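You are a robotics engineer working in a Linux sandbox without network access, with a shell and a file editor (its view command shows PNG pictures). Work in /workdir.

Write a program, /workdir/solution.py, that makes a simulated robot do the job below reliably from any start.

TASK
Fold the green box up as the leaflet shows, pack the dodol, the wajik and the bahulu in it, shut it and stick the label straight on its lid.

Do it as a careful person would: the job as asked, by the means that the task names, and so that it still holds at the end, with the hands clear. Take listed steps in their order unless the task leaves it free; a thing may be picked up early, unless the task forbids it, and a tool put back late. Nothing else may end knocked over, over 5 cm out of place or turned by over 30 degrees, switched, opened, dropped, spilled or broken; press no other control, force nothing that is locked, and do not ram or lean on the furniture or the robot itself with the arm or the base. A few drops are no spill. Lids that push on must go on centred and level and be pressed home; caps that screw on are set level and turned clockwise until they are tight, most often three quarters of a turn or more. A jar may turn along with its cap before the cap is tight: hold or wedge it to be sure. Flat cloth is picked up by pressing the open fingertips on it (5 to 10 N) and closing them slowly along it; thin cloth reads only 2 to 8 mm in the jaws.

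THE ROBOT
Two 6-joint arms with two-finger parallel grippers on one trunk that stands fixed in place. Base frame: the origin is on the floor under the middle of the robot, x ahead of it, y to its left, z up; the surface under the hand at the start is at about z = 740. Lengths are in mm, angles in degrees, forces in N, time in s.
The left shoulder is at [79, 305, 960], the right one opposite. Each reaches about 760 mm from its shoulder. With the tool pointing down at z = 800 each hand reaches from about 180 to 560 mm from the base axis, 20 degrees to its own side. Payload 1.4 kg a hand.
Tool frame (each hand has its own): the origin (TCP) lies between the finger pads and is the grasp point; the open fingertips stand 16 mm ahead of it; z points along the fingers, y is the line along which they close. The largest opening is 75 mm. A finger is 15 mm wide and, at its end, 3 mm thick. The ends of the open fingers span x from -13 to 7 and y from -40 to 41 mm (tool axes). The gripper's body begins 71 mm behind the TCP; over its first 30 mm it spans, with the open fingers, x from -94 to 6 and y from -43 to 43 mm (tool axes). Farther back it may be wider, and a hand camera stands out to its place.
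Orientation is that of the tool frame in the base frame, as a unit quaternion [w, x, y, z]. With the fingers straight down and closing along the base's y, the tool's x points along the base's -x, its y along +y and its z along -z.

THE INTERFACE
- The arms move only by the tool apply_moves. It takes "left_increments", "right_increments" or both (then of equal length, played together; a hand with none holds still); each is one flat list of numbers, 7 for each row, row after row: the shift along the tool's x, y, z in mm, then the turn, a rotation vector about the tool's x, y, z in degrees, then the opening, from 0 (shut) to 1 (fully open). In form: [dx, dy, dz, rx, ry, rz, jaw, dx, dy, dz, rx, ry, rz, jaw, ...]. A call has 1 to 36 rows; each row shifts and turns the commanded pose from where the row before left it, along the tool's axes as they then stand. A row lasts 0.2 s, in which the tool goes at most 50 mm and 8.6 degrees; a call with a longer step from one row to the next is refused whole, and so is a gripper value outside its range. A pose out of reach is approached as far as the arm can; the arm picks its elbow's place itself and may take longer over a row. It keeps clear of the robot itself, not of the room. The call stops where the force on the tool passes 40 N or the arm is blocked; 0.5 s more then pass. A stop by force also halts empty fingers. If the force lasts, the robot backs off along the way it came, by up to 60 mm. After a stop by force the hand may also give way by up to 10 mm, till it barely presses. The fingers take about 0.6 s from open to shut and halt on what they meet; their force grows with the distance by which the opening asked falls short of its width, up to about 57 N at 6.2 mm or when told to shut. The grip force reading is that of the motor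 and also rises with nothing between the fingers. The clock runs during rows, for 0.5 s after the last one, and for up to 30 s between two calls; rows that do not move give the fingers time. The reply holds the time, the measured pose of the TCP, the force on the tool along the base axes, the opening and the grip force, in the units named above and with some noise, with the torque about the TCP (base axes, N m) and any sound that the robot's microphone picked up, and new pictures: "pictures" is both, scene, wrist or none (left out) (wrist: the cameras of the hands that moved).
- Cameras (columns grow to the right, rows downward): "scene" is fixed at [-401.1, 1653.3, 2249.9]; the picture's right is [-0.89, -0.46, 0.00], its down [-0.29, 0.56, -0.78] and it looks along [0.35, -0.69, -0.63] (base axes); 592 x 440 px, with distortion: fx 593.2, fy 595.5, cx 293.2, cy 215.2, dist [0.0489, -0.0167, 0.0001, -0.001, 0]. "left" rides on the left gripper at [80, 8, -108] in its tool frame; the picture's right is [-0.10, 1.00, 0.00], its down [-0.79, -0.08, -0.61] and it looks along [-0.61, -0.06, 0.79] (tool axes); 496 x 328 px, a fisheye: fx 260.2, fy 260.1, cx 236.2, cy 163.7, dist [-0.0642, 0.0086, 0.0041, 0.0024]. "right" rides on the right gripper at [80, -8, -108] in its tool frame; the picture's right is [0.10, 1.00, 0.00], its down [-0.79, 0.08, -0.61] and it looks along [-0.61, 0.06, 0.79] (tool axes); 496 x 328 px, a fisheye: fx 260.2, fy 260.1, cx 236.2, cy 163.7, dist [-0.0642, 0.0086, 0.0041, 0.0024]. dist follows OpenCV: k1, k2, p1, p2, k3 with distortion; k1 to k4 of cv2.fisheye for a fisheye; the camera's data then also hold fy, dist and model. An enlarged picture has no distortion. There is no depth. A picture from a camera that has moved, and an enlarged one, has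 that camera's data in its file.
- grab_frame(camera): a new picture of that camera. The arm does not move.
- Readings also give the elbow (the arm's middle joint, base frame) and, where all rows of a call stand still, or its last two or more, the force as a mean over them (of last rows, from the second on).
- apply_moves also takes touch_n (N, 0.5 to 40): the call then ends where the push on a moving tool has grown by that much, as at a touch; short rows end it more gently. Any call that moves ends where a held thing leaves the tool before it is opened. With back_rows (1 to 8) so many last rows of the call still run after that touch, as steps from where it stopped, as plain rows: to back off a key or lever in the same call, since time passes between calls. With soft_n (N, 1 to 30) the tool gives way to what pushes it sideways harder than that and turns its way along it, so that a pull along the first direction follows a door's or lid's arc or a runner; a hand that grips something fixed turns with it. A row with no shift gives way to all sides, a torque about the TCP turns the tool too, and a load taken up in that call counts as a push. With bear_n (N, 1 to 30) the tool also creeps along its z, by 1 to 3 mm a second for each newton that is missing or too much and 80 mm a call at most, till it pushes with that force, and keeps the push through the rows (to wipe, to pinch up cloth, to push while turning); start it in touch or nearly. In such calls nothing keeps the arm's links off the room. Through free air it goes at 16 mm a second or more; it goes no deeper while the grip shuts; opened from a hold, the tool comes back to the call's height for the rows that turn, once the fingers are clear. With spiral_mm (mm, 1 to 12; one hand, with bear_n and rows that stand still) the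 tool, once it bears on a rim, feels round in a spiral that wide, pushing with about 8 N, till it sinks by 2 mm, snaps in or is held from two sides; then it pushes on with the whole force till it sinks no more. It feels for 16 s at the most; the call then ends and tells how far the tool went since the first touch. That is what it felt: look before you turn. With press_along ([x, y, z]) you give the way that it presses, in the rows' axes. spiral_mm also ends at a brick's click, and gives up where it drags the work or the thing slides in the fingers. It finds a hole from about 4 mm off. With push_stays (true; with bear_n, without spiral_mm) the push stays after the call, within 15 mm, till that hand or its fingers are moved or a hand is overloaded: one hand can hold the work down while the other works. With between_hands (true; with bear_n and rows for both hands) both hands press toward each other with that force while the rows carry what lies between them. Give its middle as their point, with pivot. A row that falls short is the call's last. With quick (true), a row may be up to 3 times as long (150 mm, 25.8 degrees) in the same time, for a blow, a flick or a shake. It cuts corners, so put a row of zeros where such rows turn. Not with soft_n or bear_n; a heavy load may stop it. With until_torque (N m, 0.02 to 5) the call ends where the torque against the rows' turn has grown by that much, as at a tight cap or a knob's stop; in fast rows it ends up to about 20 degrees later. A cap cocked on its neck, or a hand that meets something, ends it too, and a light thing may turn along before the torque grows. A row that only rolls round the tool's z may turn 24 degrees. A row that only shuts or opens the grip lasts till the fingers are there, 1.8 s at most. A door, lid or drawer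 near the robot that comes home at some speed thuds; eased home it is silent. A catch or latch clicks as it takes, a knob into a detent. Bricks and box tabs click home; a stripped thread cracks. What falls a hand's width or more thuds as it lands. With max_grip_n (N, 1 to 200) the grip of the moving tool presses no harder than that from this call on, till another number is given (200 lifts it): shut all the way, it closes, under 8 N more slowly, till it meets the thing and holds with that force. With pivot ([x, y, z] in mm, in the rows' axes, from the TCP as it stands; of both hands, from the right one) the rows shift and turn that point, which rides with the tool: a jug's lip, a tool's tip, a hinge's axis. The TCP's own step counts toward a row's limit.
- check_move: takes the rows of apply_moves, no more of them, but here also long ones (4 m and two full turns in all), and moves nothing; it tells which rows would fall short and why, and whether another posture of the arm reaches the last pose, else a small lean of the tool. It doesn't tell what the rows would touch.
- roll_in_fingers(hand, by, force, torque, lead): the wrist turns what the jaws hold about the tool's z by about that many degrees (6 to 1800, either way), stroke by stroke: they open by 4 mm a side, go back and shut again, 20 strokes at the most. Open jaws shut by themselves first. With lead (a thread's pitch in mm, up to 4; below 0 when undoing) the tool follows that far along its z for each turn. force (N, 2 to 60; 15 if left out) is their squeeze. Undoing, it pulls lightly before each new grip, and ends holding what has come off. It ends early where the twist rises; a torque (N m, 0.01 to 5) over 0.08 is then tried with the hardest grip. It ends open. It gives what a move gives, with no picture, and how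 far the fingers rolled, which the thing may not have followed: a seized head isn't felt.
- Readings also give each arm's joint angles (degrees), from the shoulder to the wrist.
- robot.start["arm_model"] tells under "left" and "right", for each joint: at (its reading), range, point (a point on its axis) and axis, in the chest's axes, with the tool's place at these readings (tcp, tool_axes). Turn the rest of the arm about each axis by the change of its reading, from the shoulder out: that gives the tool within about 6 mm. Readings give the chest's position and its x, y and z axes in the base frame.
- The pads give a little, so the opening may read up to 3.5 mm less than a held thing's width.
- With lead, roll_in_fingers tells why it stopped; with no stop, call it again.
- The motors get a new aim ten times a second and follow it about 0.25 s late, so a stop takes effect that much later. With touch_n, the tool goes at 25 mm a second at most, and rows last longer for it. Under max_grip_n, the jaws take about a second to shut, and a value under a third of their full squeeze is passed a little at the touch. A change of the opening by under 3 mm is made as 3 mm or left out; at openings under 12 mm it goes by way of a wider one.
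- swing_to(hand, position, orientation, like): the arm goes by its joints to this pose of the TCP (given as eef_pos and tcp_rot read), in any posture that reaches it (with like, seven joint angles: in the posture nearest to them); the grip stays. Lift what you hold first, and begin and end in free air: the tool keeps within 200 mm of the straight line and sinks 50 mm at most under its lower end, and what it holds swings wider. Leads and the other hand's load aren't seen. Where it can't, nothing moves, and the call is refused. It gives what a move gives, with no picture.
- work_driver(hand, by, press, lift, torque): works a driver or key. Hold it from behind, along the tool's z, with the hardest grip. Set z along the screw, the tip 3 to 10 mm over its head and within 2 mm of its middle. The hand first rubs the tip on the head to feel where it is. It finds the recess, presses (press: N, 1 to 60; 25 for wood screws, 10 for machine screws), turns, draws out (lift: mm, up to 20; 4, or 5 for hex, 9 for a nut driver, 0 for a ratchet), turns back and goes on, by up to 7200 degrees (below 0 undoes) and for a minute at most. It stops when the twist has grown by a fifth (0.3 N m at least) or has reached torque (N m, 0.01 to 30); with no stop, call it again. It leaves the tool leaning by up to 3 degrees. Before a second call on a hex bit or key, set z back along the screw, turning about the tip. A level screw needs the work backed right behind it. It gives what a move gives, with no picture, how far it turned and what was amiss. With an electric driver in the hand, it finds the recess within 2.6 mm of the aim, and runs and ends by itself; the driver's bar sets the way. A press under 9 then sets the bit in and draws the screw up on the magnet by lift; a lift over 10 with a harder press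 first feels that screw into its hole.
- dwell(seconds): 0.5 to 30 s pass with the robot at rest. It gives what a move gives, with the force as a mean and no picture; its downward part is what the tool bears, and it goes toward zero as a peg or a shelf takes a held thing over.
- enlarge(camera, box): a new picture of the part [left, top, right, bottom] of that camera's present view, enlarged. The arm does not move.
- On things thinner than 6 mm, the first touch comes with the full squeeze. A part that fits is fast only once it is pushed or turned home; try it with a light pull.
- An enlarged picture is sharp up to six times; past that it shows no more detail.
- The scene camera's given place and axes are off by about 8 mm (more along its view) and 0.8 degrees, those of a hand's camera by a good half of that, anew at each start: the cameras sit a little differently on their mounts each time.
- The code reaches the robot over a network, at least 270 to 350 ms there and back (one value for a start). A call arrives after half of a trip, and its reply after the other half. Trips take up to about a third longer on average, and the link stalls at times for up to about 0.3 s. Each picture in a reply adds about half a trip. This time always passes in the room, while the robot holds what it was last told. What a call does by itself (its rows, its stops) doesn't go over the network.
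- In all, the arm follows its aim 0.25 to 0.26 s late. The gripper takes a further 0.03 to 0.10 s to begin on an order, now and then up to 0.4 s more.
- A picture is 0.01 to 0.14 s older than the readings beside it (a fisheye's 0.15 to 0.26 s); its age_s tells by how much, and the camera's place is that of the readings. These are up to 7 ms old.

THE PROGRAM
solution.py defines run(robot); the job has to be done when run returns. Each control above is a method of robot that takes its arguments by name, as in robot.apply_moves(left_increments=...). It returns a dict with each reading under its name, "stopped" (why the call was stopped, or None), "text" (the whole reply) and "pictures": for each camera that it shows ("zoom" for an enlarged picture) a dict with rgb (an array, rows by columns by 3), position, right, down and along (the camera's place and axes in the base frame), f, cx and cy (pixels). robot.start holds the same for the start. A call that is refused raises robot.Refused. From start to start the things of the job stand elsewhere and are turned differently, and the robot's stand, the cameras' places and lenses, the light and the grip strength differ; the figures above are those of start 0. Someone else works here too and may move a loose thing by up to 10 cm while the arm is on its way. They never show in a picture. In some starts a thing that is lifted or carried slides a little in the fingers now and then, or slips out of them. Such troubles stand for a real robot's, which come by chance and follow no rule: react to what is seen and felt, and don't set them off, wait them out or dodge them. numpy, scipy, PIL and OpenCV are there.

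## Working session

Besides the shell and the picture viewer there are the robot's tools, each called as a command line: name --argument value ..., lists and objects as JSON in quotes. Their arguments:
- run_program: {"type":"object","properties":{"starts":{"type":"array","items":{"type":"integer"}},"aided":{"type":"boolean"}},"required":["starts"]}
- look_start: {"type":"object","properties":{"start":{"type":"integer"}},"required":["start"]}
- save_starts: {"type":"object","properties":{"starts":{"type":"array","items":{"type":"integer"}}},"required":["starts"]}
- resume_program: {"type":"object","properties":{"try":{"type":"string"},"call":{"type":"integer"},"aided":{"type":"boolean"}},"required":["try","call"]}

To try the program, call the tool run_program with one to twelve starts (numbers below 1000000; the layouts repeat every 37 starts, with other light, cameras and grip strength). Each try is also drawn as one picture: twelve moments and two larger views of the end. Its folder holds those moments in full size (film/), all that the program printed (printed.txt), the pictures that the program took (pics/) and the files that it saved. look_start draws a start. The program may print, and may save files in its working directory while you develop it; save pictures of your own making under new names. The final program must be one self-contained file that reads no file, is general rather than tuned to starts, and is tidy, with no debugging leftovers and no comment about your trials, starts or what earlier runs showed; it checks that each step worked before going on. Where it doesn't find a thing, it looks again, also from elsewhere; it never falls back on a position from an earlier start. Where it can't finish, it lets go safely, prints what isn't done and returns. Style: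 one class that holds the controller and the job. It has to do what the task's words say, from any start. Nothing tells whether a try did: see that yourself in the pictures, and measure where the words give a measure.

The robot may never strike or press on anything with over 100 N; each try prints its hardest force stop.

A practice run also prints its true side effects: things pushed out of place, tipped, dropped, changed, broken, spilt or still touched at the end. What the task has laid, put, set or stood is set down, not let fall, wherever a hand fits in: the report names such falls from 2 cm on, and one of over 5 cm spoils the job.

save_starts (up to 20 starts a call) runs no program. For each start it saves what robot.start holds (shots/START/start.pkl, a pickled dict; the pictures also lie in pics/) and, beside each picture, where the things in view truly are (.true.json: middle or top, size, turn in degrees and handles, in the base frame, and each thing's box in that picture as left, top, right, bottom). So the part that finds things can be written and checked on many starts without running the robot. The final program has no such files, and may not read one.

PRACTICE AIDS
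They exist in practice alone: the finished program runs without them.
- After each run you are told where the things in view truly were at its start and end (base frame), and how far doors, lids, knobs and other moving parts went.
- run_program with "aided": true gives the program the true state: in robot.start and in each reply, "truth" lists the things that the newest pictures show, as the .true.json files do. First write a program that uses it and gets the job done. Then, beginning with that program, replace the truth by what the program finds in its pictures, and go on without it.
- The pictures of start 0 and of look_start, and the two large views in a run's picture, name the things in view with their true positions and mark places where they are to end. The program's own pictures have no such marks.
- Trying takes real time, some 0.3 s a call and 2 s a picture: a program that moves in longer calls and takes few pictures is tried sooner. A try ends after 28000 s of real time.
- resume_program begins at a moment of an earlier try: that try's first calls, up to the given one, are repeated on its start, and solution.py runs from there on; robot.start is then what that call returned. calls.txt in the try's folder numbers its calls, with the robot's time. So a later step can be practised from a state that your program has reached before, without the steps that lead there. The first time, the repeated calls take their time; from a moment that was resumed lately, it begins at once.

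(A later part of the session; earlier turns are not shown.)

```bash
cd /workdir; cat > why.py <<'E'
exec(open('/workdir/ckl.py').read())
import builtins
P=builtins.print
def why(p, steps):
    P('box',p.box_places[-1],'edge %.0f'%p.table_edge,{k:round(v) for k,v in p.angles.items() if abs(v)>4}, p.failures)
    for r,s in steps:
        blk={}
        for h in HANDS:
            v=s.gaps[h].argmax()
            g={n:min(p.gap(p.hand_balls(h,s.goals[v,k],s.jaws[v,k]),{n:sl[n]},s.touch) for k,sl in enumerate(s.slabs) if n in sl) for n in set().union(*s.slabs)}
            blk[h[0]]={n:round(float(x)) for n,x in g.items() if x<3}
        P(' ',r,s.title,'ok',[(s.gaps[h]>0).sum().item() for h in HANDS],blk,'here',[len(p.variants(s,h,p.box,0,12)) for h in HANDS],
          'holders',[(p.holders(s).gaps[h]>0).sum().item() for h in HANDS] if s.held else '', 'arr',bool(p.arrange(s,p.box)))
    grips=[(s.title,[len(p.variants(s,h,p.box,0,30)) for h in HANDS]) for s in p.handles()]; P('  grips',grips)
    places,far,before=p.slide_map(); ok=np.isfinite(far); P('  map',len(places),ok.sum())
def firstno(run):
    k=0
    for l in open(f'/workdir/runs/{run}/out.txt'):
        if l.startswith('steps'): k=int(l.split()[1])
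        if 'no step can' in l: yield k,
def grab(p,f):
    got=[]; p.advance=lambda steps,move=False: got.extend(steps); f(); del p.advance; return got
E
python3 - <<'E'
exec(open('/workdir/why.py').read())
for run,f in (('040_start1','fold_tray'),('040_start20','fold_tray'),('040_start17','fold_tray'),('040_start25','shut_lid'),('040_start4','pack')):
    ks=[k for k, in firstno(run)]; P(run,ks[:8]); p=ck(run,ks[0])
    why(p,grab(p,(lambda:p.pack('wajik')) if f=='pack' else getattr(p,f)))
    if f=='pack': P({k:(v[:3,3],heading(v)) for k,v in p.packed.items()}, {k:v[1][:3,3] for k,v in p.things.items()})
E
```

```text
040_start1 [30, 31, 32, 33, 34, 35, 36, 37]
box [366.  45. -99.] edge 156 {'front': 88, 'back': 87, 'tuck': 4, 'left front ear': 80, 'left back ear': 72, 'left outer': 44, 'left inner': 54, 'left wing': 52, 'right front ear': 84, 'right back ear': 83, 'right outer': 89, 'right top': 81, 'right inner': 51} {}
  0 roll left ok [0, 0] {'l': {'left top': 0, 'left wing': -13, 'left inner': 1}, 'r': {'left top': 0, 'left wing': -13, 'left inner': 1}} here [0, 0] holders [7, 7] arr False
  10 roll left ok [0, 0] {'l': {'left top': 0, 'left wing': -13, 'left inner': 1}, 'r': {'left top': 0, 'left wing': -13, 'left inner': 1}} here [0, 0] holders [7, 7] arr False
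  0 roll right ok [6, 6] {'l': {}, 'r': {}} here [2, 6] holders [80, 80] arr False
  10 roll right ok [6, 6] {'l': {}, 'r': {}} here [6, 6] holders [80, 80] arr False
  grips [('slide by front', [10, 6])]
  map 4428 4428
040_start20 [37, 38, 39, 40, 41, 42, 43, 44]
box [471. -44. -66.] edge 178 {'front': 77, 'back': 83, 'lid': 63, 'tuck': -53, 'left front ear': 66, 'left back ear': 67, 'left inner': 43, 'left wing': -41, 'right front ear': 70, 'right back ear': 71, 'right inner': 40, 'right wing': -40} {}
  0 raise left ok [0, 0] {'l': {'left wing': 3, 'lid': 0, 'tuck': 1}, 'r': {'left wing': 3, 'lid': 0, 'tuck': 1}} here [0, 0] holders [295, 295] arr False
  0 raise left ok [0, 0] {'l': {'left wing': -1, 'lid': -3, 'tuck': -3}, 'r': {'left wing': -1, 'lid': -3, 'tuck': -3}} here [0, 0] holders [295, 295] arr False
  0 raise right ok [0, 0] {'l': {'right wing': 3, 'lid': 0, 'tuck': 1}, 'r': {'right wing': 3, 'lid': 0, 'tuck': 1}} here [0, 0] holders [224, 224] arr False
  0 raise right ok [0, 0] {'l': {'right wing': -1, 'lid': -3, 'tuck': -3}, 'r': {'right wing': -1, 'lid': -3, 'tuck': -3}} here [0, 0] holders [224, 224] arr False
  grips [('slide by front', [0, 0]), ('slide by left inner', [1, 0]), ('slide by left inner', [6, 0]), ('slide by right inner', [0, 0]), ('slide by right inner', [0, 0])]
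  map 4373 4373
040_start17 [12, 13, 15, 16, 17, 31]
box [ 402. -149.    8.] edge 172 {'front': 89, 'back': 40, 'tuck': 12, 'left inner': 14, 'right inner': 24} {}
  0 push back ok [221, 221] {'l': {}, 'r': {}} here [12, 0] holders [62, 62] arr False
  3 push back ok [428, 428] {'l': {}, 'r': {}} here [12, 0] holders [64, 64] arr False
  grips [('slide by front', [0, 6]), ('slide by left inner', [0, 0]), ('slide by left inner', [0, 0]), ('slide by left inner', [0, 0]), ('slide by left inner', [0, 0]), ('slide by right inner', [0, 0]), ('slide by right inner', [0, 0]), ('slide by right inner', [0, 0]), ('slide by right inner', [0, 0])]
  map 2066 2066
040_start25 [46]
box [ 348. -107.  118.] edge 219 {'front': 91, 'back': 89, 'tuck': 65, 'left front ear': 84, 'left back ear': 84, 'left outer': 89, 'left top': 81, 'left inner': 98, 'left wing': 88, 'right front ear': 84, 'right back ear': 83, 'right outer': 89, 'right top': 83, 'right inner': 98, 'right wing': 85} {}
  0 shut the lid ok [38, 38] {'l': {}, 'r': {}} here [5, 0] holders  arr False
  4 shut the lid ok [38, 38] {'l': {}, 'r': {}} here [5, 0] holders  arr False
  4 shut the lid ok [40, 40] {'l': {}, 'r': {}} here [5, 0] holders  arr False
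  grips [('slide by front', [6, 22]), ('slide by left outer', [0, 1]), ('slide by right outer', [1, 0])]
  map 6282 6282
040_start4 [28, 29, 30, 31, 32, 33, 34, 35]
box [411. -39. -97.] edge 184 {'front': 88, 'back': 88, 'tuck': 5, 'left front ear': 84, 'left back ear': 88, 'left outer': 89, 'left top': 79, 'left inner': 97, 'right front ear': 84, 'right back ear': 84, 'right outer': 89, 'right top': 82, 'right inner': 63} {'roll right': 1}
  0 put the wajik ok [0, 0] {'l': {'right inner': -5}, 'r': {'right inner': -5}} here [0, 0] holders  arr False
  grips [('slide by front', [9, 8]), ('slide by left outer', [4, 4])]
  map 6127 6127
{'dodol': (array([-37.,  -4.,   3.]), np.float64(-179.72430981055908))} {'bahulu': array([597.,  67., 740.]), 'label': array([ 534., -360.,  815.]), 'feeder': array([ 572., -348.,  740.]), 'wajik': array([347., 465., 740.])}
```

```bash
cd /workdir; ./tl.sh 040_start12 '=== raise left' 75 215 | sed -E 's/; the commanded pose.*//; s/\(the readings.*//' | grep -v '^ look.*hits' | head -60
```

```text
=== raise left by right t=749.5 cost -73 along [-0. 0. -10.] box [442.6 -28.7 79.2] 
[218] pinch t=769.1 | r tip[-169.9 21.7 24.6] err[-2.4 -0.7 -7.7] F[1.3 -0.7 -0.7] w2.1 g55 | l tip[117.4 6. 2.2] err[-2.6 6. -0.8] F[0.8 1.1 17.8] w70.0 g0 B443,-37,742,78,0 lbe=72.8 lfe=73.4 low=2.2 lwt=5.4 rfe=75
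[219] over t=772.6 | r tip[-96.8 21.5 90.7] err[-2.6 0.4 -2. ] F[-3.5 2.8 1.7] w2.1 g55 | l tip[117.4 5.7 2.2] err[-2.6 5.7 -0.8] F[-0.1 3.2 16.5] w70.0 g0 B444,-38,742,78,0 liw=14.3 lwt=-2.6 rfe=75.8 riw=24.2
[223] leave t=782.4 | r tip[-132.3 17.7 133.8] err[-3.5 -3.4 0.8] F[0.4 -0.1 -0.7] w34.2 g0 | l tip[118.1 5.3 2.2] err[-1.9 5.3 -0.8] F[0.6 2.3 18.2] w70.0 g0 B445,-38,742,78,0 lbe=73.1 liw=41.1 low=50.1 lwt=0.7 rfe
 INSPECT True {'left inner': (51, 41)}
=== slide by front by right t=785.1 cost -30 along [2.9 0. -9.6] box [442.6 -30.3 79.8] to [454.3 -2.4 31.8]
[230] pinch t=802.1 | r tip[-41.1 -56.7 34.4] err[-2.4 -2.1 -2.3] F[-0.3 0.8 1.1] w2.2 g55 B447,-41,742,79,0 bw=69.8 lbe=72.9 liw=41.1 low=44.5 lwt=0.7 rfe=75.7
[232] leave t=808.4 | r tip[-39.2 -55.7 89.5] err[-0.3 -1.6 0.3] F[-0.4 -1. -1.2] w34.2 g0 B456,-11,742,31,0 bw=69.4 lbe=72.9 liw=41.1 low=44.2 lwt=0.7 l=-16.3 rfe=75.7
 INSPECT True {'left inner': (50, 41)}
=== roll left by right t=808.4 cost -69 along [3. 6.9 -6.5] box [455.5 -2.2 32.7] 
[238] over t=828.3 | r tip[-83.5 28.6 60.1] err[-0.5 -3.4 -1.5] F[-1. -0.5 0.8] w62.2 g0 | l tip[145.2 0.2 1.6] err[-5.5 -2.1 -0.8] F[-0.6 -1.5 19. ] w0.0 g38 B456,-11,741,31,0 lwt=8.4 rfe=75.7 riw=24.2
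[240] down t=832.6 | r tip[-82.4 29.8 33.4] err[-4.1 -2.3 5.4] F[0. -0.1 3.2] w41.6 g2 | l tip[146.4 1.1 2. ] err[-4.3 -1.2 -0.3] F[-1.5 1.1 18.9] w0.0 g38 B456,-11,741,31,0 liw=123.3 lwt=16.3 rfe=75.7 riw=24.2
[242] squeeze t=835.9 | r tip[-87.9 28.1 34.4] err[6.3 0.6 14.6] F[-1.1 0.5 6.3] w25.8 g45 | l tip[145.3 0. 1.7] err[-5.4 -2.2 -0.7] F[-0.5 -0.3 18.6] w0.0 g38 B456,-11,741,31,0 liw=117.6 lwt=35.2 rfe=75.7 riw=24.2
[244] f-3 t=840.1 | r tip[-92.9 30.4 28.6] err[1.3 2.8 13.9] F[-1.1 -4.4 16.4] w15.8 g49 | l tip[145.4 -0. 1.7] err[-5.3 -2.3 -0.6] F[0.3 1.4 16.5] w0.0 g38 B456,-11,741,31,0 liw=123.2 lwt=45.0 rfe=75.7 riw=24.2
[245] f-3 t=843.5 | r tip[-96.6 30.3 25.3] err[-2.5 2.8 10.5] F[-2.1 -1.5 11.7] w8.4 g55 | l tip[145.2 0. 1.7] err[-5.5 -2.3 -0.7] F[-0.3 -0.1 17.9] w0.0 g38 B456,-11,741,31,0 liw=125.1 lwt=53.7 rfe=75.7 riw=24.2
[246] f-6 t=846.1 | r tip[-92.9 30. 23.7] err[1.3 2.4 8.9] F[-1. -1.5 10.8] w16.8 g27 | l tip[145.1 -0.1 1.7] err[-5.6 -2.3 -0.6] F[-0.7 0.6 18.4] w0.0 g38 B456,-11,741,31,0 liw=118.8 lwt=49.8 rfe=75.6 riw=24.2
[247] f-27 t=848.2 | r tip[-97.3 29.6 19.5] err[-3.2 2.1 4.7] F[-0.7 -8.7 27.5] w16.2 g22 | l tip[145.2 0.1 1.6] err[-5.5 -2.2 -0.7] F[0. 0.8 17.3] w0.0 g38 B456,-11,741,31,0 liw=117.8 lwt=51.7 rfe=75.6 riw=24.2
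 STOPPED stopped (right hand): the force on the tool passed its limit at 40 N 
[248] wait10 t=857.1 | r tip[-92. 32.6 26.8] err[2.2 5.1 12. ] F[3.1 -0.3 -0.1] w17.4 g41 B455,-10,742,31,0 liw=120.6 lwt=47.8 rfe=75.6 riw=24.2
 STOPPED stopped in row 1 (right hand): the held thing left the tool
 STOPPED stopped in row 3 (right hand): the force on the tool passed its limit at 42 N 
 STOPPED stopped in row 5 (right hand): the force on the tool passed its limit at 40 N 
[252] wait6 t=869.4 | r tip[-91.8 35.7 24.2] err[0.9 -1.5 -1.6] F[0.7 -1.1 3.5] w16.2 g20 B456,-7,741,31,0 liw=122.2 lwt=47.0 rfe=75.6 riw=24.0 rwt=1.2
 STOPPED stopped in row 5 (right hand): the force on the tool passed its limit at 40 N 
[254] f-27 t=874.7 | r tip[-90.3 33.8 19.2] err[3.9 6.3 4.4] F[-0.8 -6.5 26.1] w19.6 g55 | l tip[147.3 -1. 2.6] err[-0.4 3.9 -5. ] F[-0.5 -1.7 15. ] w0.0 g38 B458,-5,741,31,0 liw=119.2 lwt=46.0 rfe=75.6 riw=23.9 rwt
[255] wait6 t=881.6 | r tip[-88.6 34.7 19.4] err[5.6 7.1 4.7] F[-6.1 -6.5 29.6] w24.5 g54 B458,-5,741,31,0 liw=118.3 lwt=41.5 rfe=75.6 riw=23.9 rwt=0.9
[256] f-13 t=885.5 | r tip[-88. 35.9 22.2] err[6.2 8.3 7.4] F[-1.9 -2.4 18.7] w17.4 g38 | l tip[147.4 -1. 2.7] err[-0.4 3.9 -5. ] F[0. -0.9 15. ] w0.0 g38 B458,-5,741,31,0 liw=124.0 lwt=43.9 rfe=75.6 riw=23.9 rwt=0.
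[257] f-6 t=888.0 | r tip[-88.9 36.1 21.4] err[5.3 8.6 6.6] F[-0.3 -1. 10. ] w16.2 g18 | l tip[147.3 -1. 2.7] err[-0.5 3.9 -4.9] F[-0. -1.2 15.9] w0.0 g38 B458,-5,741,31,0 liw=122.1 lwt=47.5 rfe=75.6 riw=23.9 rwt=0.
[258] f-27 t=890.0 | r tip[-91.4 35. 17.4] err[2.8 7.5 2.6] F[0.5 -7.5 26.4] w19.7 g55 | l tip[147.4 -1. 2.7] err[-0.4 3.9 -5. ] F[-1.4 -0.7 15.8] w0.0 g38 B458,-5,741,31,0 liw=120.0 lwt=45.5 rfe=75.6 riw=23.9 rwt=0
[259] wait3 t=893.9 | r tip[-89.2 35.5 17.7] err[5. 8. 3.] F[-0.9 -7. 27.5] w24.4 g55 B458,-5,741,31,0 liw=118.3 lwt=41.8 rfe=75.6 riw=23.9 rwt=0.9
[260] f-9 t=897.8 | r tip[-91.1 36.6 20.5] err[3.1 9.1 5.8] F[0.2 -0.8 11.6] w11.6 g24 | l tip[147.4 -1. 2.8] err[-0.4 3.9 -4.9] F[-0.3 -0.9 15.7] w0.0 g38 B458,-5,741,31,0 liw=124.0 lwt=51.1 rfe=75.6 riw=23.9 rwt=0
[261] f-6 t=900.2 | r tip[-89.5 36.1 20.5] err[4.7 8.6 5.7] F[0.6 1.3 9.5] w16.0 g15 | l tip[147.2 -0.9 2.8] err[-0.6 4. -4.9] F[0.3 -0.5 14.6] w0.0 g38 B458,-5,741,31,0 liw=121.8 lwt=48.4 rfe=75.6 riw=23.9 rwt=0.9
[262] f-27 t=902.2 | r tip[-91.4 35.6 16.2] err[2.8 8.1 1.5] F[-4.3 -7.2 30.7] w19.6 g55 | l tip[147.4 -0.9 2.7] err[-0.3 4. -5. ] F[-1.2 -1.9 14.5] w0.0 g38 B458,-5,741,31,0 liw=120.2 lwt=45.7 rfe=75.6 riw=23.9 rwt
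[263] wait3 t=906.1 | r tip[-89.3 35.9 17.1] err[4.9 8.4 2.3] F[-6. -6.7 32.1] w23.9 g55 B458,-5,741,31,0 liw=118.5 lwt=42.4 rfe=75.6 riw=23.9 rwt=0.9
[264] f-16 t=909.8 | r tip[-87.4 36.2 21.8] err[6.8 8.6 7. ] F[1.7 -1.7 15.9] w19.6 g49 | l tip[147.3 -0.9 2.7] err[-0.5 4. -4.9] F[-0.9 -1.3 17.2] w0.0 g38 B458,-5,741,31,0 liw=120.1 lwt=45.5 rfe=75.6 riw=23.9 rwt=
[265] f-6 t=911.7 | r tip[-88.5 35.7 21. ] err[5.7 8.2 6.2] F[0.9 1.7 5.5] w17.2 g28 | l tip[147.2 -0.9 2.8] err[-0.5 4. -4.8] F[-0.2 -1.9 16. ] w0.0 g38 B458,-5,741,31,0 liw=120.0 lwt=48.6 rfe=75.6 riw=23.9 rwt=0.9
 STOPPED stopped in row 3 (right hand): the force on the tool passed its limit at 40 N 
[267] wait3 t=917.6 | r tip[-87.9 38.6 22.2] err[0. -0.6 -0.3] F[0.9 -1. 3.4] w16.1 g21 B459,-4,741,32,0 liw=122.2 lwt=47.4 rfe=75.6 riw=23.9 rwt=0.8
[268] f-13 t=922.0 | r tip[-90.3 36.7 21.1] err[3.9 9.2 6.3] F[2.1 0.3 7.8] w11.8 g26 | l tip[146.3 -1.5 2.6] err[-1.8 3.8 -4.7] F[-0.5 0.4 16.3] w0.0 g38 B459,-4,741,32,0 liw=124.4 lwt=50.3 rfe=75.6 riw=23.9 rwt=0.
[269] f-6 t=924.4 | r tip[-88.8 35.5 20.5] err[5.4 7.9 5.7] F[0.9 0.7 5.8] w16.1 g15 | l tip[146.2 -1.3 2.6] err[-2. 4.1 -4.7] F[0.8 -0.9 15. ] w0.0 g39 B459,-4,741,32,0 liw=122.0 lwt=47.9 rfe=75.6 riw=23.9 rwt=0.8
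[270] f-27 t=926.4 | r tip[-89.6 35.4 20.3] err[4.6 7.8 5.5] F[1.7 -5. 25.5] w18.8 g39 | l tip[146.4 -1.3 2.6] err[-1.8 4.1 -4.8] F[-0.4 -0.2 16.2] w0.0 g39 B459,-4,741,32,0 liw=123.0 lwt=43.6 rfe=75.6 riw=23.9 rwt=
[271] wait10 t=937.3 | r tip[-87.1 36.5 21.2] err[7. 9. 6.5] F[2.9 -6.4 24.1] w24.1 g55 B459,-4,741,32,0 liw=118.4 lwt=42.1 rfe=75.6 riw=23.9 rwt=0.8
[272] f-37 t=938.5 | r tip[-87.8 36.1 17.9] err[6.4 8.6 3.2] F[-6.3 -10.2 34.7] w25.9 g55 | l tip[146.8 -1. 2.4] err[-1.4 4.4 -5. ] F[0.1 -1.9 14.3] w0.0 g38 B459,-4,741,32,0 liw=116.4 lwt=42.0 rfe=75.6 riw=23.9 rwt
[273] f-27 t=940.0 | r tip[-86.5 36.5 21.6] err[7.7 8.9 6.9] F[-3.7 -5.1 25. ] w26.0 g55 | l tip[146.7 -1.1 2.5] err[-1.5 4.3 -4.9] F[-0.9 -0.7 16.4] w0.0 g38 B459,-4,741,32,0 liw=114.3 lwt=44.1 rfe=75.6 riw=23.9 rw
[274] wait6 t=946.9 | r tip[-85.8 36.7 21.8] err[8.4 9.1 7. ] F[-3.8 -5.2 26. ] w26.5 g55 B459,-4,741,32,0 liw=113.5 lwt=44.6 rfe=75.6 riw=23.9 rwt=0.8
[275] f-37 t=948.0 | r tip[-87.3 36.1 18.1] err[6.9 8.5 3.3] F[-3.6 -8.9 34.1] w26.5 g55 | l tip[146.8 -1. 2.5] err[-1.4 4.4 -4.9] F[-0.8 -2.6 14.1] w0.0 g38 B459,-4,741,32,0 liw=113.5 lwt=44.5 rfe=75.6 riw=23.9 rwt
[276] f-27 t=949.5 | r tip[-85.5 36.5 22.3] err[8.7 9. 7.5] F[-2.5 -5.5 25.2] w26.6 g56 | l tip[146.7 -1.1 2.5] err[-1.5 4.3 -4.9] F[-0.5 -1.1 15. ] w0.0 g38 B459,-4,741,32,0 liw=113.4 lwt=44.4 rfe=75.6 riw=23.9 rwt
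[277] wait6 t=956.4 | r tip[-85.8 36.8 22. ] err[8.4 9.3 7.3] F[-4.1 -5.6 25.1] w26.9 g55 B459,-4,741,32,0 liw=113.4 lwt=44.2 rfe=75.6 riw=23.9 rwt=0.8
[278] f-9 t=960.7 | r tip[-91.1 37.1 21. ] err[3.1 9.5 6.3] F[2.5 1. 8.2] w11.3 g22 | l tip[146.6 -1. 2.6] err[-1.5 4.3 -4.8] F[-0.9 -0.5 16.3] w0.0 g38 B459,-4,741,32,0 liw=123.9 lwt=51.4 rfe=75.6 riw=23.9 rwt=0.8
[279] f-6 t=963.1 | r tip[-89.8 36.3 21.3] err[4.4 8.7 6.5] F[0.3 1.5 6. ] w14.6 g17 | l tip[146.5 -0.9 2.6] err[-1.7 4.5 -4.7] F[-0.6 -0.6 14.4] w0.0 g38 B459,-4,741,32,0 liw=122.4 lwt=49.2 rfe=75.6 riw=23.9 rwt=0.
[280] f-27 t=964.6 | r tip[-90.7 35.9 20.2] err[3.5 8.3 5.4] F[-0.9 -4.2 26.6] w14.8 g20 | l tip[146.6 -1. 2.5] err[-1.6 4.4 -4.9] F[-0.1 -0.7 14. ] w0.0 g38 B459,-4,741,32,0 liw=122.8 lwt=48.6 rfe=75.6 riw=23.9 rwt
[281] wait3 t=968.5 | r tip[-87.4 36.5 21.1] err[6.8 8.9 6.3] F[-3.3 -5.3 27.9] w23.2 g55 B459,-4,741,32,0 liw=118.2 lwt=43.2 rfe=75.6 riw=23.9 rwt=0.8
[282] f-16 t=972.3 | r tip[-89. 37. 21.7] err[5.2 9.4 6.9] F[-2.7 -1.1 16. ] w15.5 g54 | l tip[146.6 -0.9 2.5] err[-1.6 4.4 -4.8] F[0.5 -0.8 15. ] w0.0 g38 B459,-4,741,32,0 liw=123.5 lwt=46.4 rfe=75.6 riw=23.9 rwt=0
[283] f-6 t=974.2 | r tip[-89. 38. 21.4] err[5.2 10.4 6.7] F[0.8 0.5 7.4] w16.4 g18 | l tip[146.5 -0.9 2.6] err[-1.7 4.5 -4.7] F[-0.4 -0.3 15.1] w0.0 g38 B459,-4,741,32,0 liw=122.1 lwt=47.3 rfe=75.6 riw=23.9 rwt=0.8
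[284] f-27 t=975.7 | r tip[-90.1 36.7 20.6] err[4. 9.1 5.9] F[-1.4 -6.7 25.6] w16.1 g16 | l tip[146.6 -0.8 2.6] err[-1.6 4.5 -4.7] F[1.2 -2.6 14. ] w0.0 g38 B459,-4,741,32,0 liw=122.1 lwt=47.7 rfe=75.6 riw=23.9 rwt=
[285] wait3 t=979.6 | r tip[-88.1 37.2 20.8] err[6.1 9.6 6. ] F[0.1 -4.7 24.5] w22.3 g56 B459,-4,741,32,0 liw=118.4 lwt=44.4 rfe=75.6 riw=23.9 rwt=0.8
[286] f-13 t=983.3 | r tip[-90.6 37.8 20.7] err[3.6 10.3 5.9] F[-1.1 1.9 13.5] w12.2 g27 | l tip[146.6 -0.9 2.6] err[-1.6 4.4 -4.7] F[-0.1 -1.2 14.5] w0.0 g38 B459,-4,741,32,0 liw=124.8 lwt=49.4 rfe=75.6 riw=23.9 rw
[287] f-6 t=985.7 | r tip[-88.1 36. 21.5] err[6.1 8.5 6.7] F[2. 0.6 6.6] w18.2 g44 | l tip[146.4 -0.8 2.6] err[-1.8 4.5 -4.7] F[-0.7 -0.6 15.9] w0.0 g38 B459,-4,741,32,0 liw=119.2 lwt=48.2 rfe=75.6 riw=23.9 rwt=0.8
[288] f-27 t=987.2 | r tip[-91.4 36.7 19.1] err[2.8 9.1 4.4] F[-0.9 -6.8 27.3] w16.0 g21 | l tip[146.5 -0.8 2.5] err[-1.7 4.6 -4.8] F[-0.9 -3.3 13.5] w0.0 g38 B459,-4,741,32,0 liw=118.8 lwt=51.4 rfe=75.6 riw=23.9 rw
[289] wait3 t=991.1 | r tip[-90.2 36.7 19.1] err[4. 9.2 4.4] F[0.7 -5.7 25.1] w18.8 g37 B459,-4,741,32,0 liw=118.1 lwt=48.9 rfe=75.6 riw=23.9 rwt=0.8
```

```bash
cd /workdir; ls; wc -l src/*.py; cat src/00_head.py src/01_const.py
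```

```text
an1.py
an10.py
an11.py
an12.py
an2.py
an20.py
an21.py
an22.py
an23.py
an3.py
an4.py
an5.py
an6.py
an7.py
an8.py
an9.py
an9.txt
bgdry.sh
blk.py
cal9.pkl
ck.sh
ckl.py
cl.sh
diag.py
dr.sh
dry.py
e1.py
e10.py
e11.py
e2.py
e3.py
e4.py
e5.py
e6.py
e7.py
e8.py
e9.py
ed.py
ex
feas.py
lay.py
lib0.py
lib1.py
m1.py
m2.py
m3.py
m4.py
m5.py
m6.py
m6b.py
m7.py
m8.py
many.sh
maps.py
maps2.py
mk.sh
mont.py
pics
pst.py
runs
sh.sh
shots
sim
sm.sh
smoke.py
solution.py
sq.sh
src
src_027
src_040
src_old026
src_pre_e2
st.sh
start0
stat.py
t1.py
t2.py
t3.py
t4.py
t5.py
t6.py
t7.py
t8.py
tl.sh
v
vis0.py
vw.py
why.py
   157 src/00_head.py
   121 src/01_const.py
   254 src/10_arm.py
   168 src/15_room.py
   448 src/20_vision.py
   171 src/25_things.py
   289 src/30_plan.py
   472 src/40_fold.py
   420 src/50_pack.py
    61 src/60_work.py
     4 src/99_run.py
  2565 total
"""Folds the gift box, packs the three sweets, shuts the lid and sticks the label on it.

Lengths are in mm, angles in degrees, forces in N. The box frame lies on the table under the
middle of the box's floor: x along the long side, y toward the lid, z up.
"""
import re
from contextlib import suppress
from types import SimpleNamespace

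import cv2
import numpy as np
from scipy.ndimage import map_coordinates
from scipy.sparse import coo_matrix
from scipy.sparse.csgraph import dijkstra
from scipy.spatial import cKDTree
from scipy.spatial.transform import Rotation

HANDS = ("left", "right")
OTHER = {"left": "right", "right": "left"}
SIDE = {"left": 1, "right": -1}
X, Y, Z = np.eye(3)
TABLE = 740.0
TIP = 17.3
OPEN = 75.0


def sin(a):
    return np.sin(np.radians(a))


def cos(a):
    return np.cos(np.radians(a))


def wrap(a):
    return (a + 180) % 360 - 180


def norm(v):
    return np.linalg.norm(v, axis=-1)


def unit(v):
    v = np.asarray(v, float)
    return v / np.maximum(norm(v), 1e-9)[..., None]


def dot(a, b):
    return (a * b).sum(-1)


def pose(turn=np.eye(3), place=(0, 0, 0)):
    turn, place = np.asarray(turn, float), np.asarray(place, float)
    m = np.zeros(np.broadcast_shapes(turn.shape[:-2], place.shape[:-1]) + (4, 4))
    m[..., :3, :3], m[..., :3, 3], m[..., 3, 3] = turn, place, 1
    return m


def shift(*v):
    return pose(place=v[0] if len(v) == 1 else v)


def spin(axis, angle):
    """Rotation matrices about an axis, or about rotation vectors if the angle is 1."""
    vectors = np.asarray(angle, float)[..., None] * axis
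    return Rotation.from_rotvec(vectors.reshape(-1, 3), degrees=True).as_matrix().reshape(*vectors.shape, 3)


def swing(point, axis, angle):
    """The motion that turns about a line."""
    turn = spin(np.asarray(axis, float), angle)
    return pose(turn, point - turn @ point)


def inv(m):
    turn = np.swapaxes(m[..., :3, :3], -1, -2)
    return pose(turn, -(turn @ m[..., :3, 3:])[..., 0])


def carry(m, points):
    return np.asarray(points, float) @ np.swapaxes(m[..., :3, :3], -1, -2) + (
        m[..., None, :3, 3] if np.ndim(points) > 1 else m[..., :3, 3])


def motion(v):
    """A pose from six numbers: rotation vector, shift."""
    return pose(spin(v[..., :3], 1.0), v[..., 3:6])


def six(m):
    turns = Rotation.from_matrix(m[..., :3, :3].reshape(-1, 3, 3)).as_rotvec(degrees=True)
    return np.concatenate([turns.reshape(*m.shape[:-2], 3), m[..., :3, 3]], -1)


def planar(x, y, yaw, z=TABLE):
    return pose(spin(Z, yaw), np.stack(np.broadcast_arrays(x, y, z), -1))


def heading(m):
    return np.degrees(np.arctan2(m[..., 1, 0], m[..., 0, 0]))


def project(camera, points):
    """Pixels of points that are given in the camera's own frame."""
    off = np.hypot(points[..., 0], points[..., 1]) + 1e-9
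    k = camera.get("dist")
    if camera.get("model") == "fisheye":
        t = np.arctan2(off, points[..., 2])
        s = t * t
        scale = t * (1 + s * (k[0] + s * (k[1] + s * (k[2] + s * k[3])))) / off
    else:
        scale = 1 / np.maximum(points[..., 2], 1e-3)
        if k is not None:
            s = np.minimum((off * scale) ** 2, 2)
            scale = scale * (1 + s * (k[0] + s * (k[1] + s * k[4])))
    return points[..., :2] * scale[..., None] * (camera["f"], camera.get("fy", camera["f"])) + (
        camera["cx"], camera["cy"])


def rays(camera, pixels):
    """The ways in which a fisheye sees these pixels, in its own frame."""
    angles = np.arange(90.0)
    offs = (project(camera, np.c_[sin(angles), 0 * angles, cos(angles)])[:, 0] - camera["cx"]) / camera["f"]
    flat = (pixels - np.array([camera["cx"], camera["cy"]])) / (camera["f"], camera["fy"])
    angles = np.interp(norm(flat), offs, angles)
    return np.c_[unit(flat) * sin(angles)[:, None], cos(angles)]


def camera_pose(camera):
    axes = np.c_[camera["right"], camera["down"], camera["along"]]
    return pose(Rotation.from_matrix(axes).as_matrix(), camera["position"])


def sample(image, pixels, outside=np.nan):
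    return map_coordinates(image, [pixels[..., 1], pixels[..., 0]], order=1, cval=outside)


def dotted(line, gap):
    """Points spread along a polyline, and the line's direction at each."""
    points, ways = [], []
    for a, b in zip(line[:-1], line[1:]):
        n = int(norm(b - a) / gap + 0.3)
        points += [a + (b - a) * (k + 0.5) / n for k in range(n)]
        ways += [unit(b - a)] * n
    return np.reshape(points, (-1, line.shape[1])), np.reshape(ways, (-1, line.shape[1]))


def peak(score, offsets, reach):
    """For each row, the place and height of the best peak, nearer ones preferred."""
    score = np.nan_to_num(score)
    inner = score[:, 1:-1]
    is_peak = (inner >= score[:, :-2]) & (inner > score[:, 2:])
    best = (inner * is_peak * np.exp(-0.5 * (offsets[1:-1] / reach) ** 2)).argmax(1) + 1
    row = np.arange(len(best))
    a, b, c = score[row, best - 1], score[row, best], score[row, best + 1]
    fine = 0.5 * (a - c) / np.minimum(a - 2 * b + c, -1e-9)
    return offsets[best] + (offsets[1] - offsets[0]) * np.clip(fine, -1, 1), b * is_peak[row, best - 1]


# The blank, lying flat. Each panel: its parent, the way in which it extends from its crease,
# the crease's distance from the middle along that way, and its outline from crease end to crease end.
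HALF_CARD = 1.5
FLOOR_X, FLOOR_Y, WALL = 98.3, 54.1, 63.1
EAR = [(95, 57), (143, 58), (147, 62), (147, 100), (122, 114), (95, 115.2)]
MIDDLE_PANELS = {
    "front": ("floor", -Y, 54.1, [(-97, -54.1), (-97, -117.3), (-11, -117.3), (-7.5, -109.5), (0, -106.5),
                                  (7.5, -109.5), (11, -117.3), (97, -117.3), (97, -54.1)]),
    "back": ("floor", Y, 54.1, [(97, 54.1), (97, 117.2), (-97, 117.2), (-97, 54.1)]),
    "lid": ("back", Y, 117.2, [(88, 117.2), (88, 221.8), (-88, 221.8), (-88, 117.2)]),
    "tuck": ("lid", Y, 221.8, [(83.5, 221.8), (83.5, 262), (81, 271), (75, 277), (67, 280), (-67, 280),
                               (-75, 277), (-81, 271), (-83.5, 262), (-83.5, 221.8)]),
}
SIDE_PANELS = {
    "front ear": ("front", 95, [(x, -y) for x, y in EAR[::-1]]),
    "back ear": ("back", 95, EAR),
    "outer": ("floor", 98.3, [(98.3, -55.5), (161.3, -55.5), (161.3, 55.5), (98.3, 55.5)]),
    "top": ("outer", 161.3, [(161.3, -53.5), (168.1, -53.5), (168.1, 53.5), (161.3, 53.5)]),
    "inner": ("top", 168.1, [(168.1, -51.5), (232, -49), (232, 49), (168.1, 51.5)]),
    "wing": ("lid", 87, [(87, 118), (100, 123), (115, 132), (130, 146), (143.5, 165), (143.5, 197), (87, 216.8)]),
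}
SLOT = [(89, 17), (89, 39.5), (94, 39.5), (94, 17), (89, 17)]

# The sweets in the order of packing, with the hues of their wrappers (0 is red, 1 yellow), and the things' sizes.
SWEETS = {"dodol": (0.15, 0.55), "wajik": (0.55, 1.0), "bahulu": (-0.3, 0.15)}
SWEET, FEEDER, LABEL = np.array([46.0, 85, 18]), np.array([118.0, 120, 75]), np.array([60.0, 80])

# The left gripper's outline as its camera sees it when it is open, from the fingertips.
GRIPPER_OUTLINE = [
    [(6.5, -62, -75), (7.4, -61.1, -71.3), (7.4, -55.1, -56.6), (7.1, -47.6, -38), (6.7, -44.4, -28.9),
     (6, -40.2, -1.3), (6, -37.5, -1.3), (-7.3, -37.5, -1.6), (-37.1, -37.5, -44.1), (-48.4, -37.5, -60.8)],
    [(-36.4, 37.5, -47.6), (-8.8, 37.5, -3.4), (6, 37.5, -1.3), (6, 40.2, -1.3), (7.2, 44.4, -29.9),
     (7.6, 49.8, -44), (7.1, 59.8, -67), (6.4, 60.6, -80.6)],
    [(2.3, -17.9, -88.6), (2.3, -1, -88.6)],
    [(8.4, 3.1, -81.7), (8.5, 21, -81.7)],
]

PALM = np.array([8.4, 0, -81.7])

# For each joint: how far its motor and its gear give (degrees per N m), and its dead band from friction.
SOFTNESS = 1 / np.radians([80, 80, 80, 10, 10, 10])
GIVE = np.array([0.1, 0.03, 0.04, 0.25, 0.55, 0.4])
DEAD_BAND = np.array([0.22, 0.9, 0.62, 0.63, 0.48, 0.5])
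# How far the fingertips may be told beyond what they press on before the robot takes the arm for blocked.
LONGEST_LAG, SHOVE_LAG = 128.0, 190.0
# What is learnt about an arm: joint offsets, pose of its base, pose of its camera, give under load.
ARM_MEAN = np.r_[np.zeros(18), 0, 0, -0.1, 0.6, 0.9, 0]
ARM_SPREAD = np.r_[np.full(6, 3.0), 1, 1, 1, 15, 15, 8, 0.4, 0.4, 0.4, 4, 4, 6, 0.01, 0.2, 0.3, 0.5, 0.5, 0.5]
LOOK_NOISE = np.r_[np.full(3, 0.15), np.full(3, 0.7)]
PLATE = (np.array([-150, -600, 801]), np.array([151, 600, 864]))

# A crease: its stiffness (N mm per degree and mm of length), the share of a bend that stays, the bend
# that springs back whole, and the time in which that part sets too while the bend is held.
CREASE, SET_SHARE, YIELD, CREEP = 0.013, 0.6, 15.0, 10.0
# Flaps that are lifted off the table: their length, and where along the crease they can be taken.
FLAPS = {"front": (63.2, (-72, -45, 45, 72)), "tuck": (58.2, (-48, 0, 48)),
         **{f"{h} inner": (60.0, (0,)) for h in HANDS}, **{f"{h} wing": (56.5, (181 * SIDE[h],)) for h in HANDS}}
HOLD, PINCH_HOLD, LEVER_PRESS, PINCH_PRESS, SWEET_GRIP, TWIST = 15.0, 7.0, 19.0, 3.8, 4.0, 450.0
FLAP_TIME, WALL_TIME, TUCK_PEAK, LID_PRESS = 14, 18, 112, 22.0
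# Pressing a rolled wall home: where along it the palm bears, the steady force and the brief one, and the jaws' openings.
RIDGE_SPOT, RIDGE_PRESS, SHOVE, LOOSE, SNUG = -36.0, 27.0, 37.0, 14.5, 9.8
# Grips on a sweet: how far the hand leans along it, and how far from its middle it is taken.
GRIP_LEANS, GRIP_OFFSETS = (0, 14, -14, 24, -24, 31, -31, 42, -42, 55, -55), (0, 8, -8, 15, -15, 26, -26)
# How wide the fingers open between two sweets to make room for the third.
ROOM = 53.0
# How far from the label's middle the fingertips hold it and how far it follows them as they leave; the middle of the shut lid's top.
LABEL_GRIP, LABEL_DRAG, LID = 23.0, 3.0, np.array([0, 1.8, WALL + 2 * HALF_CARD])


class Snag(Exception):
    """A step that did not go as planned."""


def to(goal=None, **more):
    """A waypoint: goal (pose of the fingertips), force, at (where it acts), jaw, step, rows, angles (of the box)."""
    return dict(more, goal=goal)


def aimed(along, x):
    """The turn of a hand with its fingers along a way and its camera toward x."""
    along = unit(along)
    x = unit(x - along * dot(along, np.asarray(x, float))[..., None])
    return np.stack(np.broadcast_arrays(x, np.cross(along, x), along), -1)


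def placed(turn, place, at=(0, 0, 0)):
    """The pose with this turn that puts the hand's point `at` on a place."""
    return pose(turn, place) @ shift(-np.asarray(at, float))


def choices(*lists):
    """All the combinations of some values, as one array for each list."""
    return [v.ravel() for v in np.meshgrid(*(np.asarray(v) for v in lists), indexing="ij")]


def uprights(tilts=(14, 28)):
    """Turns of a hand that points more or less down, and their tilts."""
    tilt, way, roll = choices((0, *tilts), range(0, 360, 45), range(0, 360, 45))
    tilt, way, roll = (v[(tilt > 0) | (way == 0)] for v in (tilt, way, roll))
    return spin(np.c_[cos(way), sin(way), 0 * way], tilt) @ spin(Z, roll) @ spin(Y, 180), tilt


def drag(force):
    """The level part of a force on the box, less the friction that its downward part makes."""
    level = force * (1, 1, 0)
    return level * np.clip(1 + 0.3 * force[..., 2] / (norm(level) + 0.01), 0, 1)[..., None]


def block(place, size):
    return place, size * (-0.5, -0.5, 0), size * (0.5, 0.5, 1)


def box_distance(points, low, high):
    gap = np.maximum(low - points, points - high)
    return norm(np.maximum(gap, 0)) + np.minimum(gap.max(-1), 0)


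class Packer:
    """The controller of the two arms, and the job."""
```

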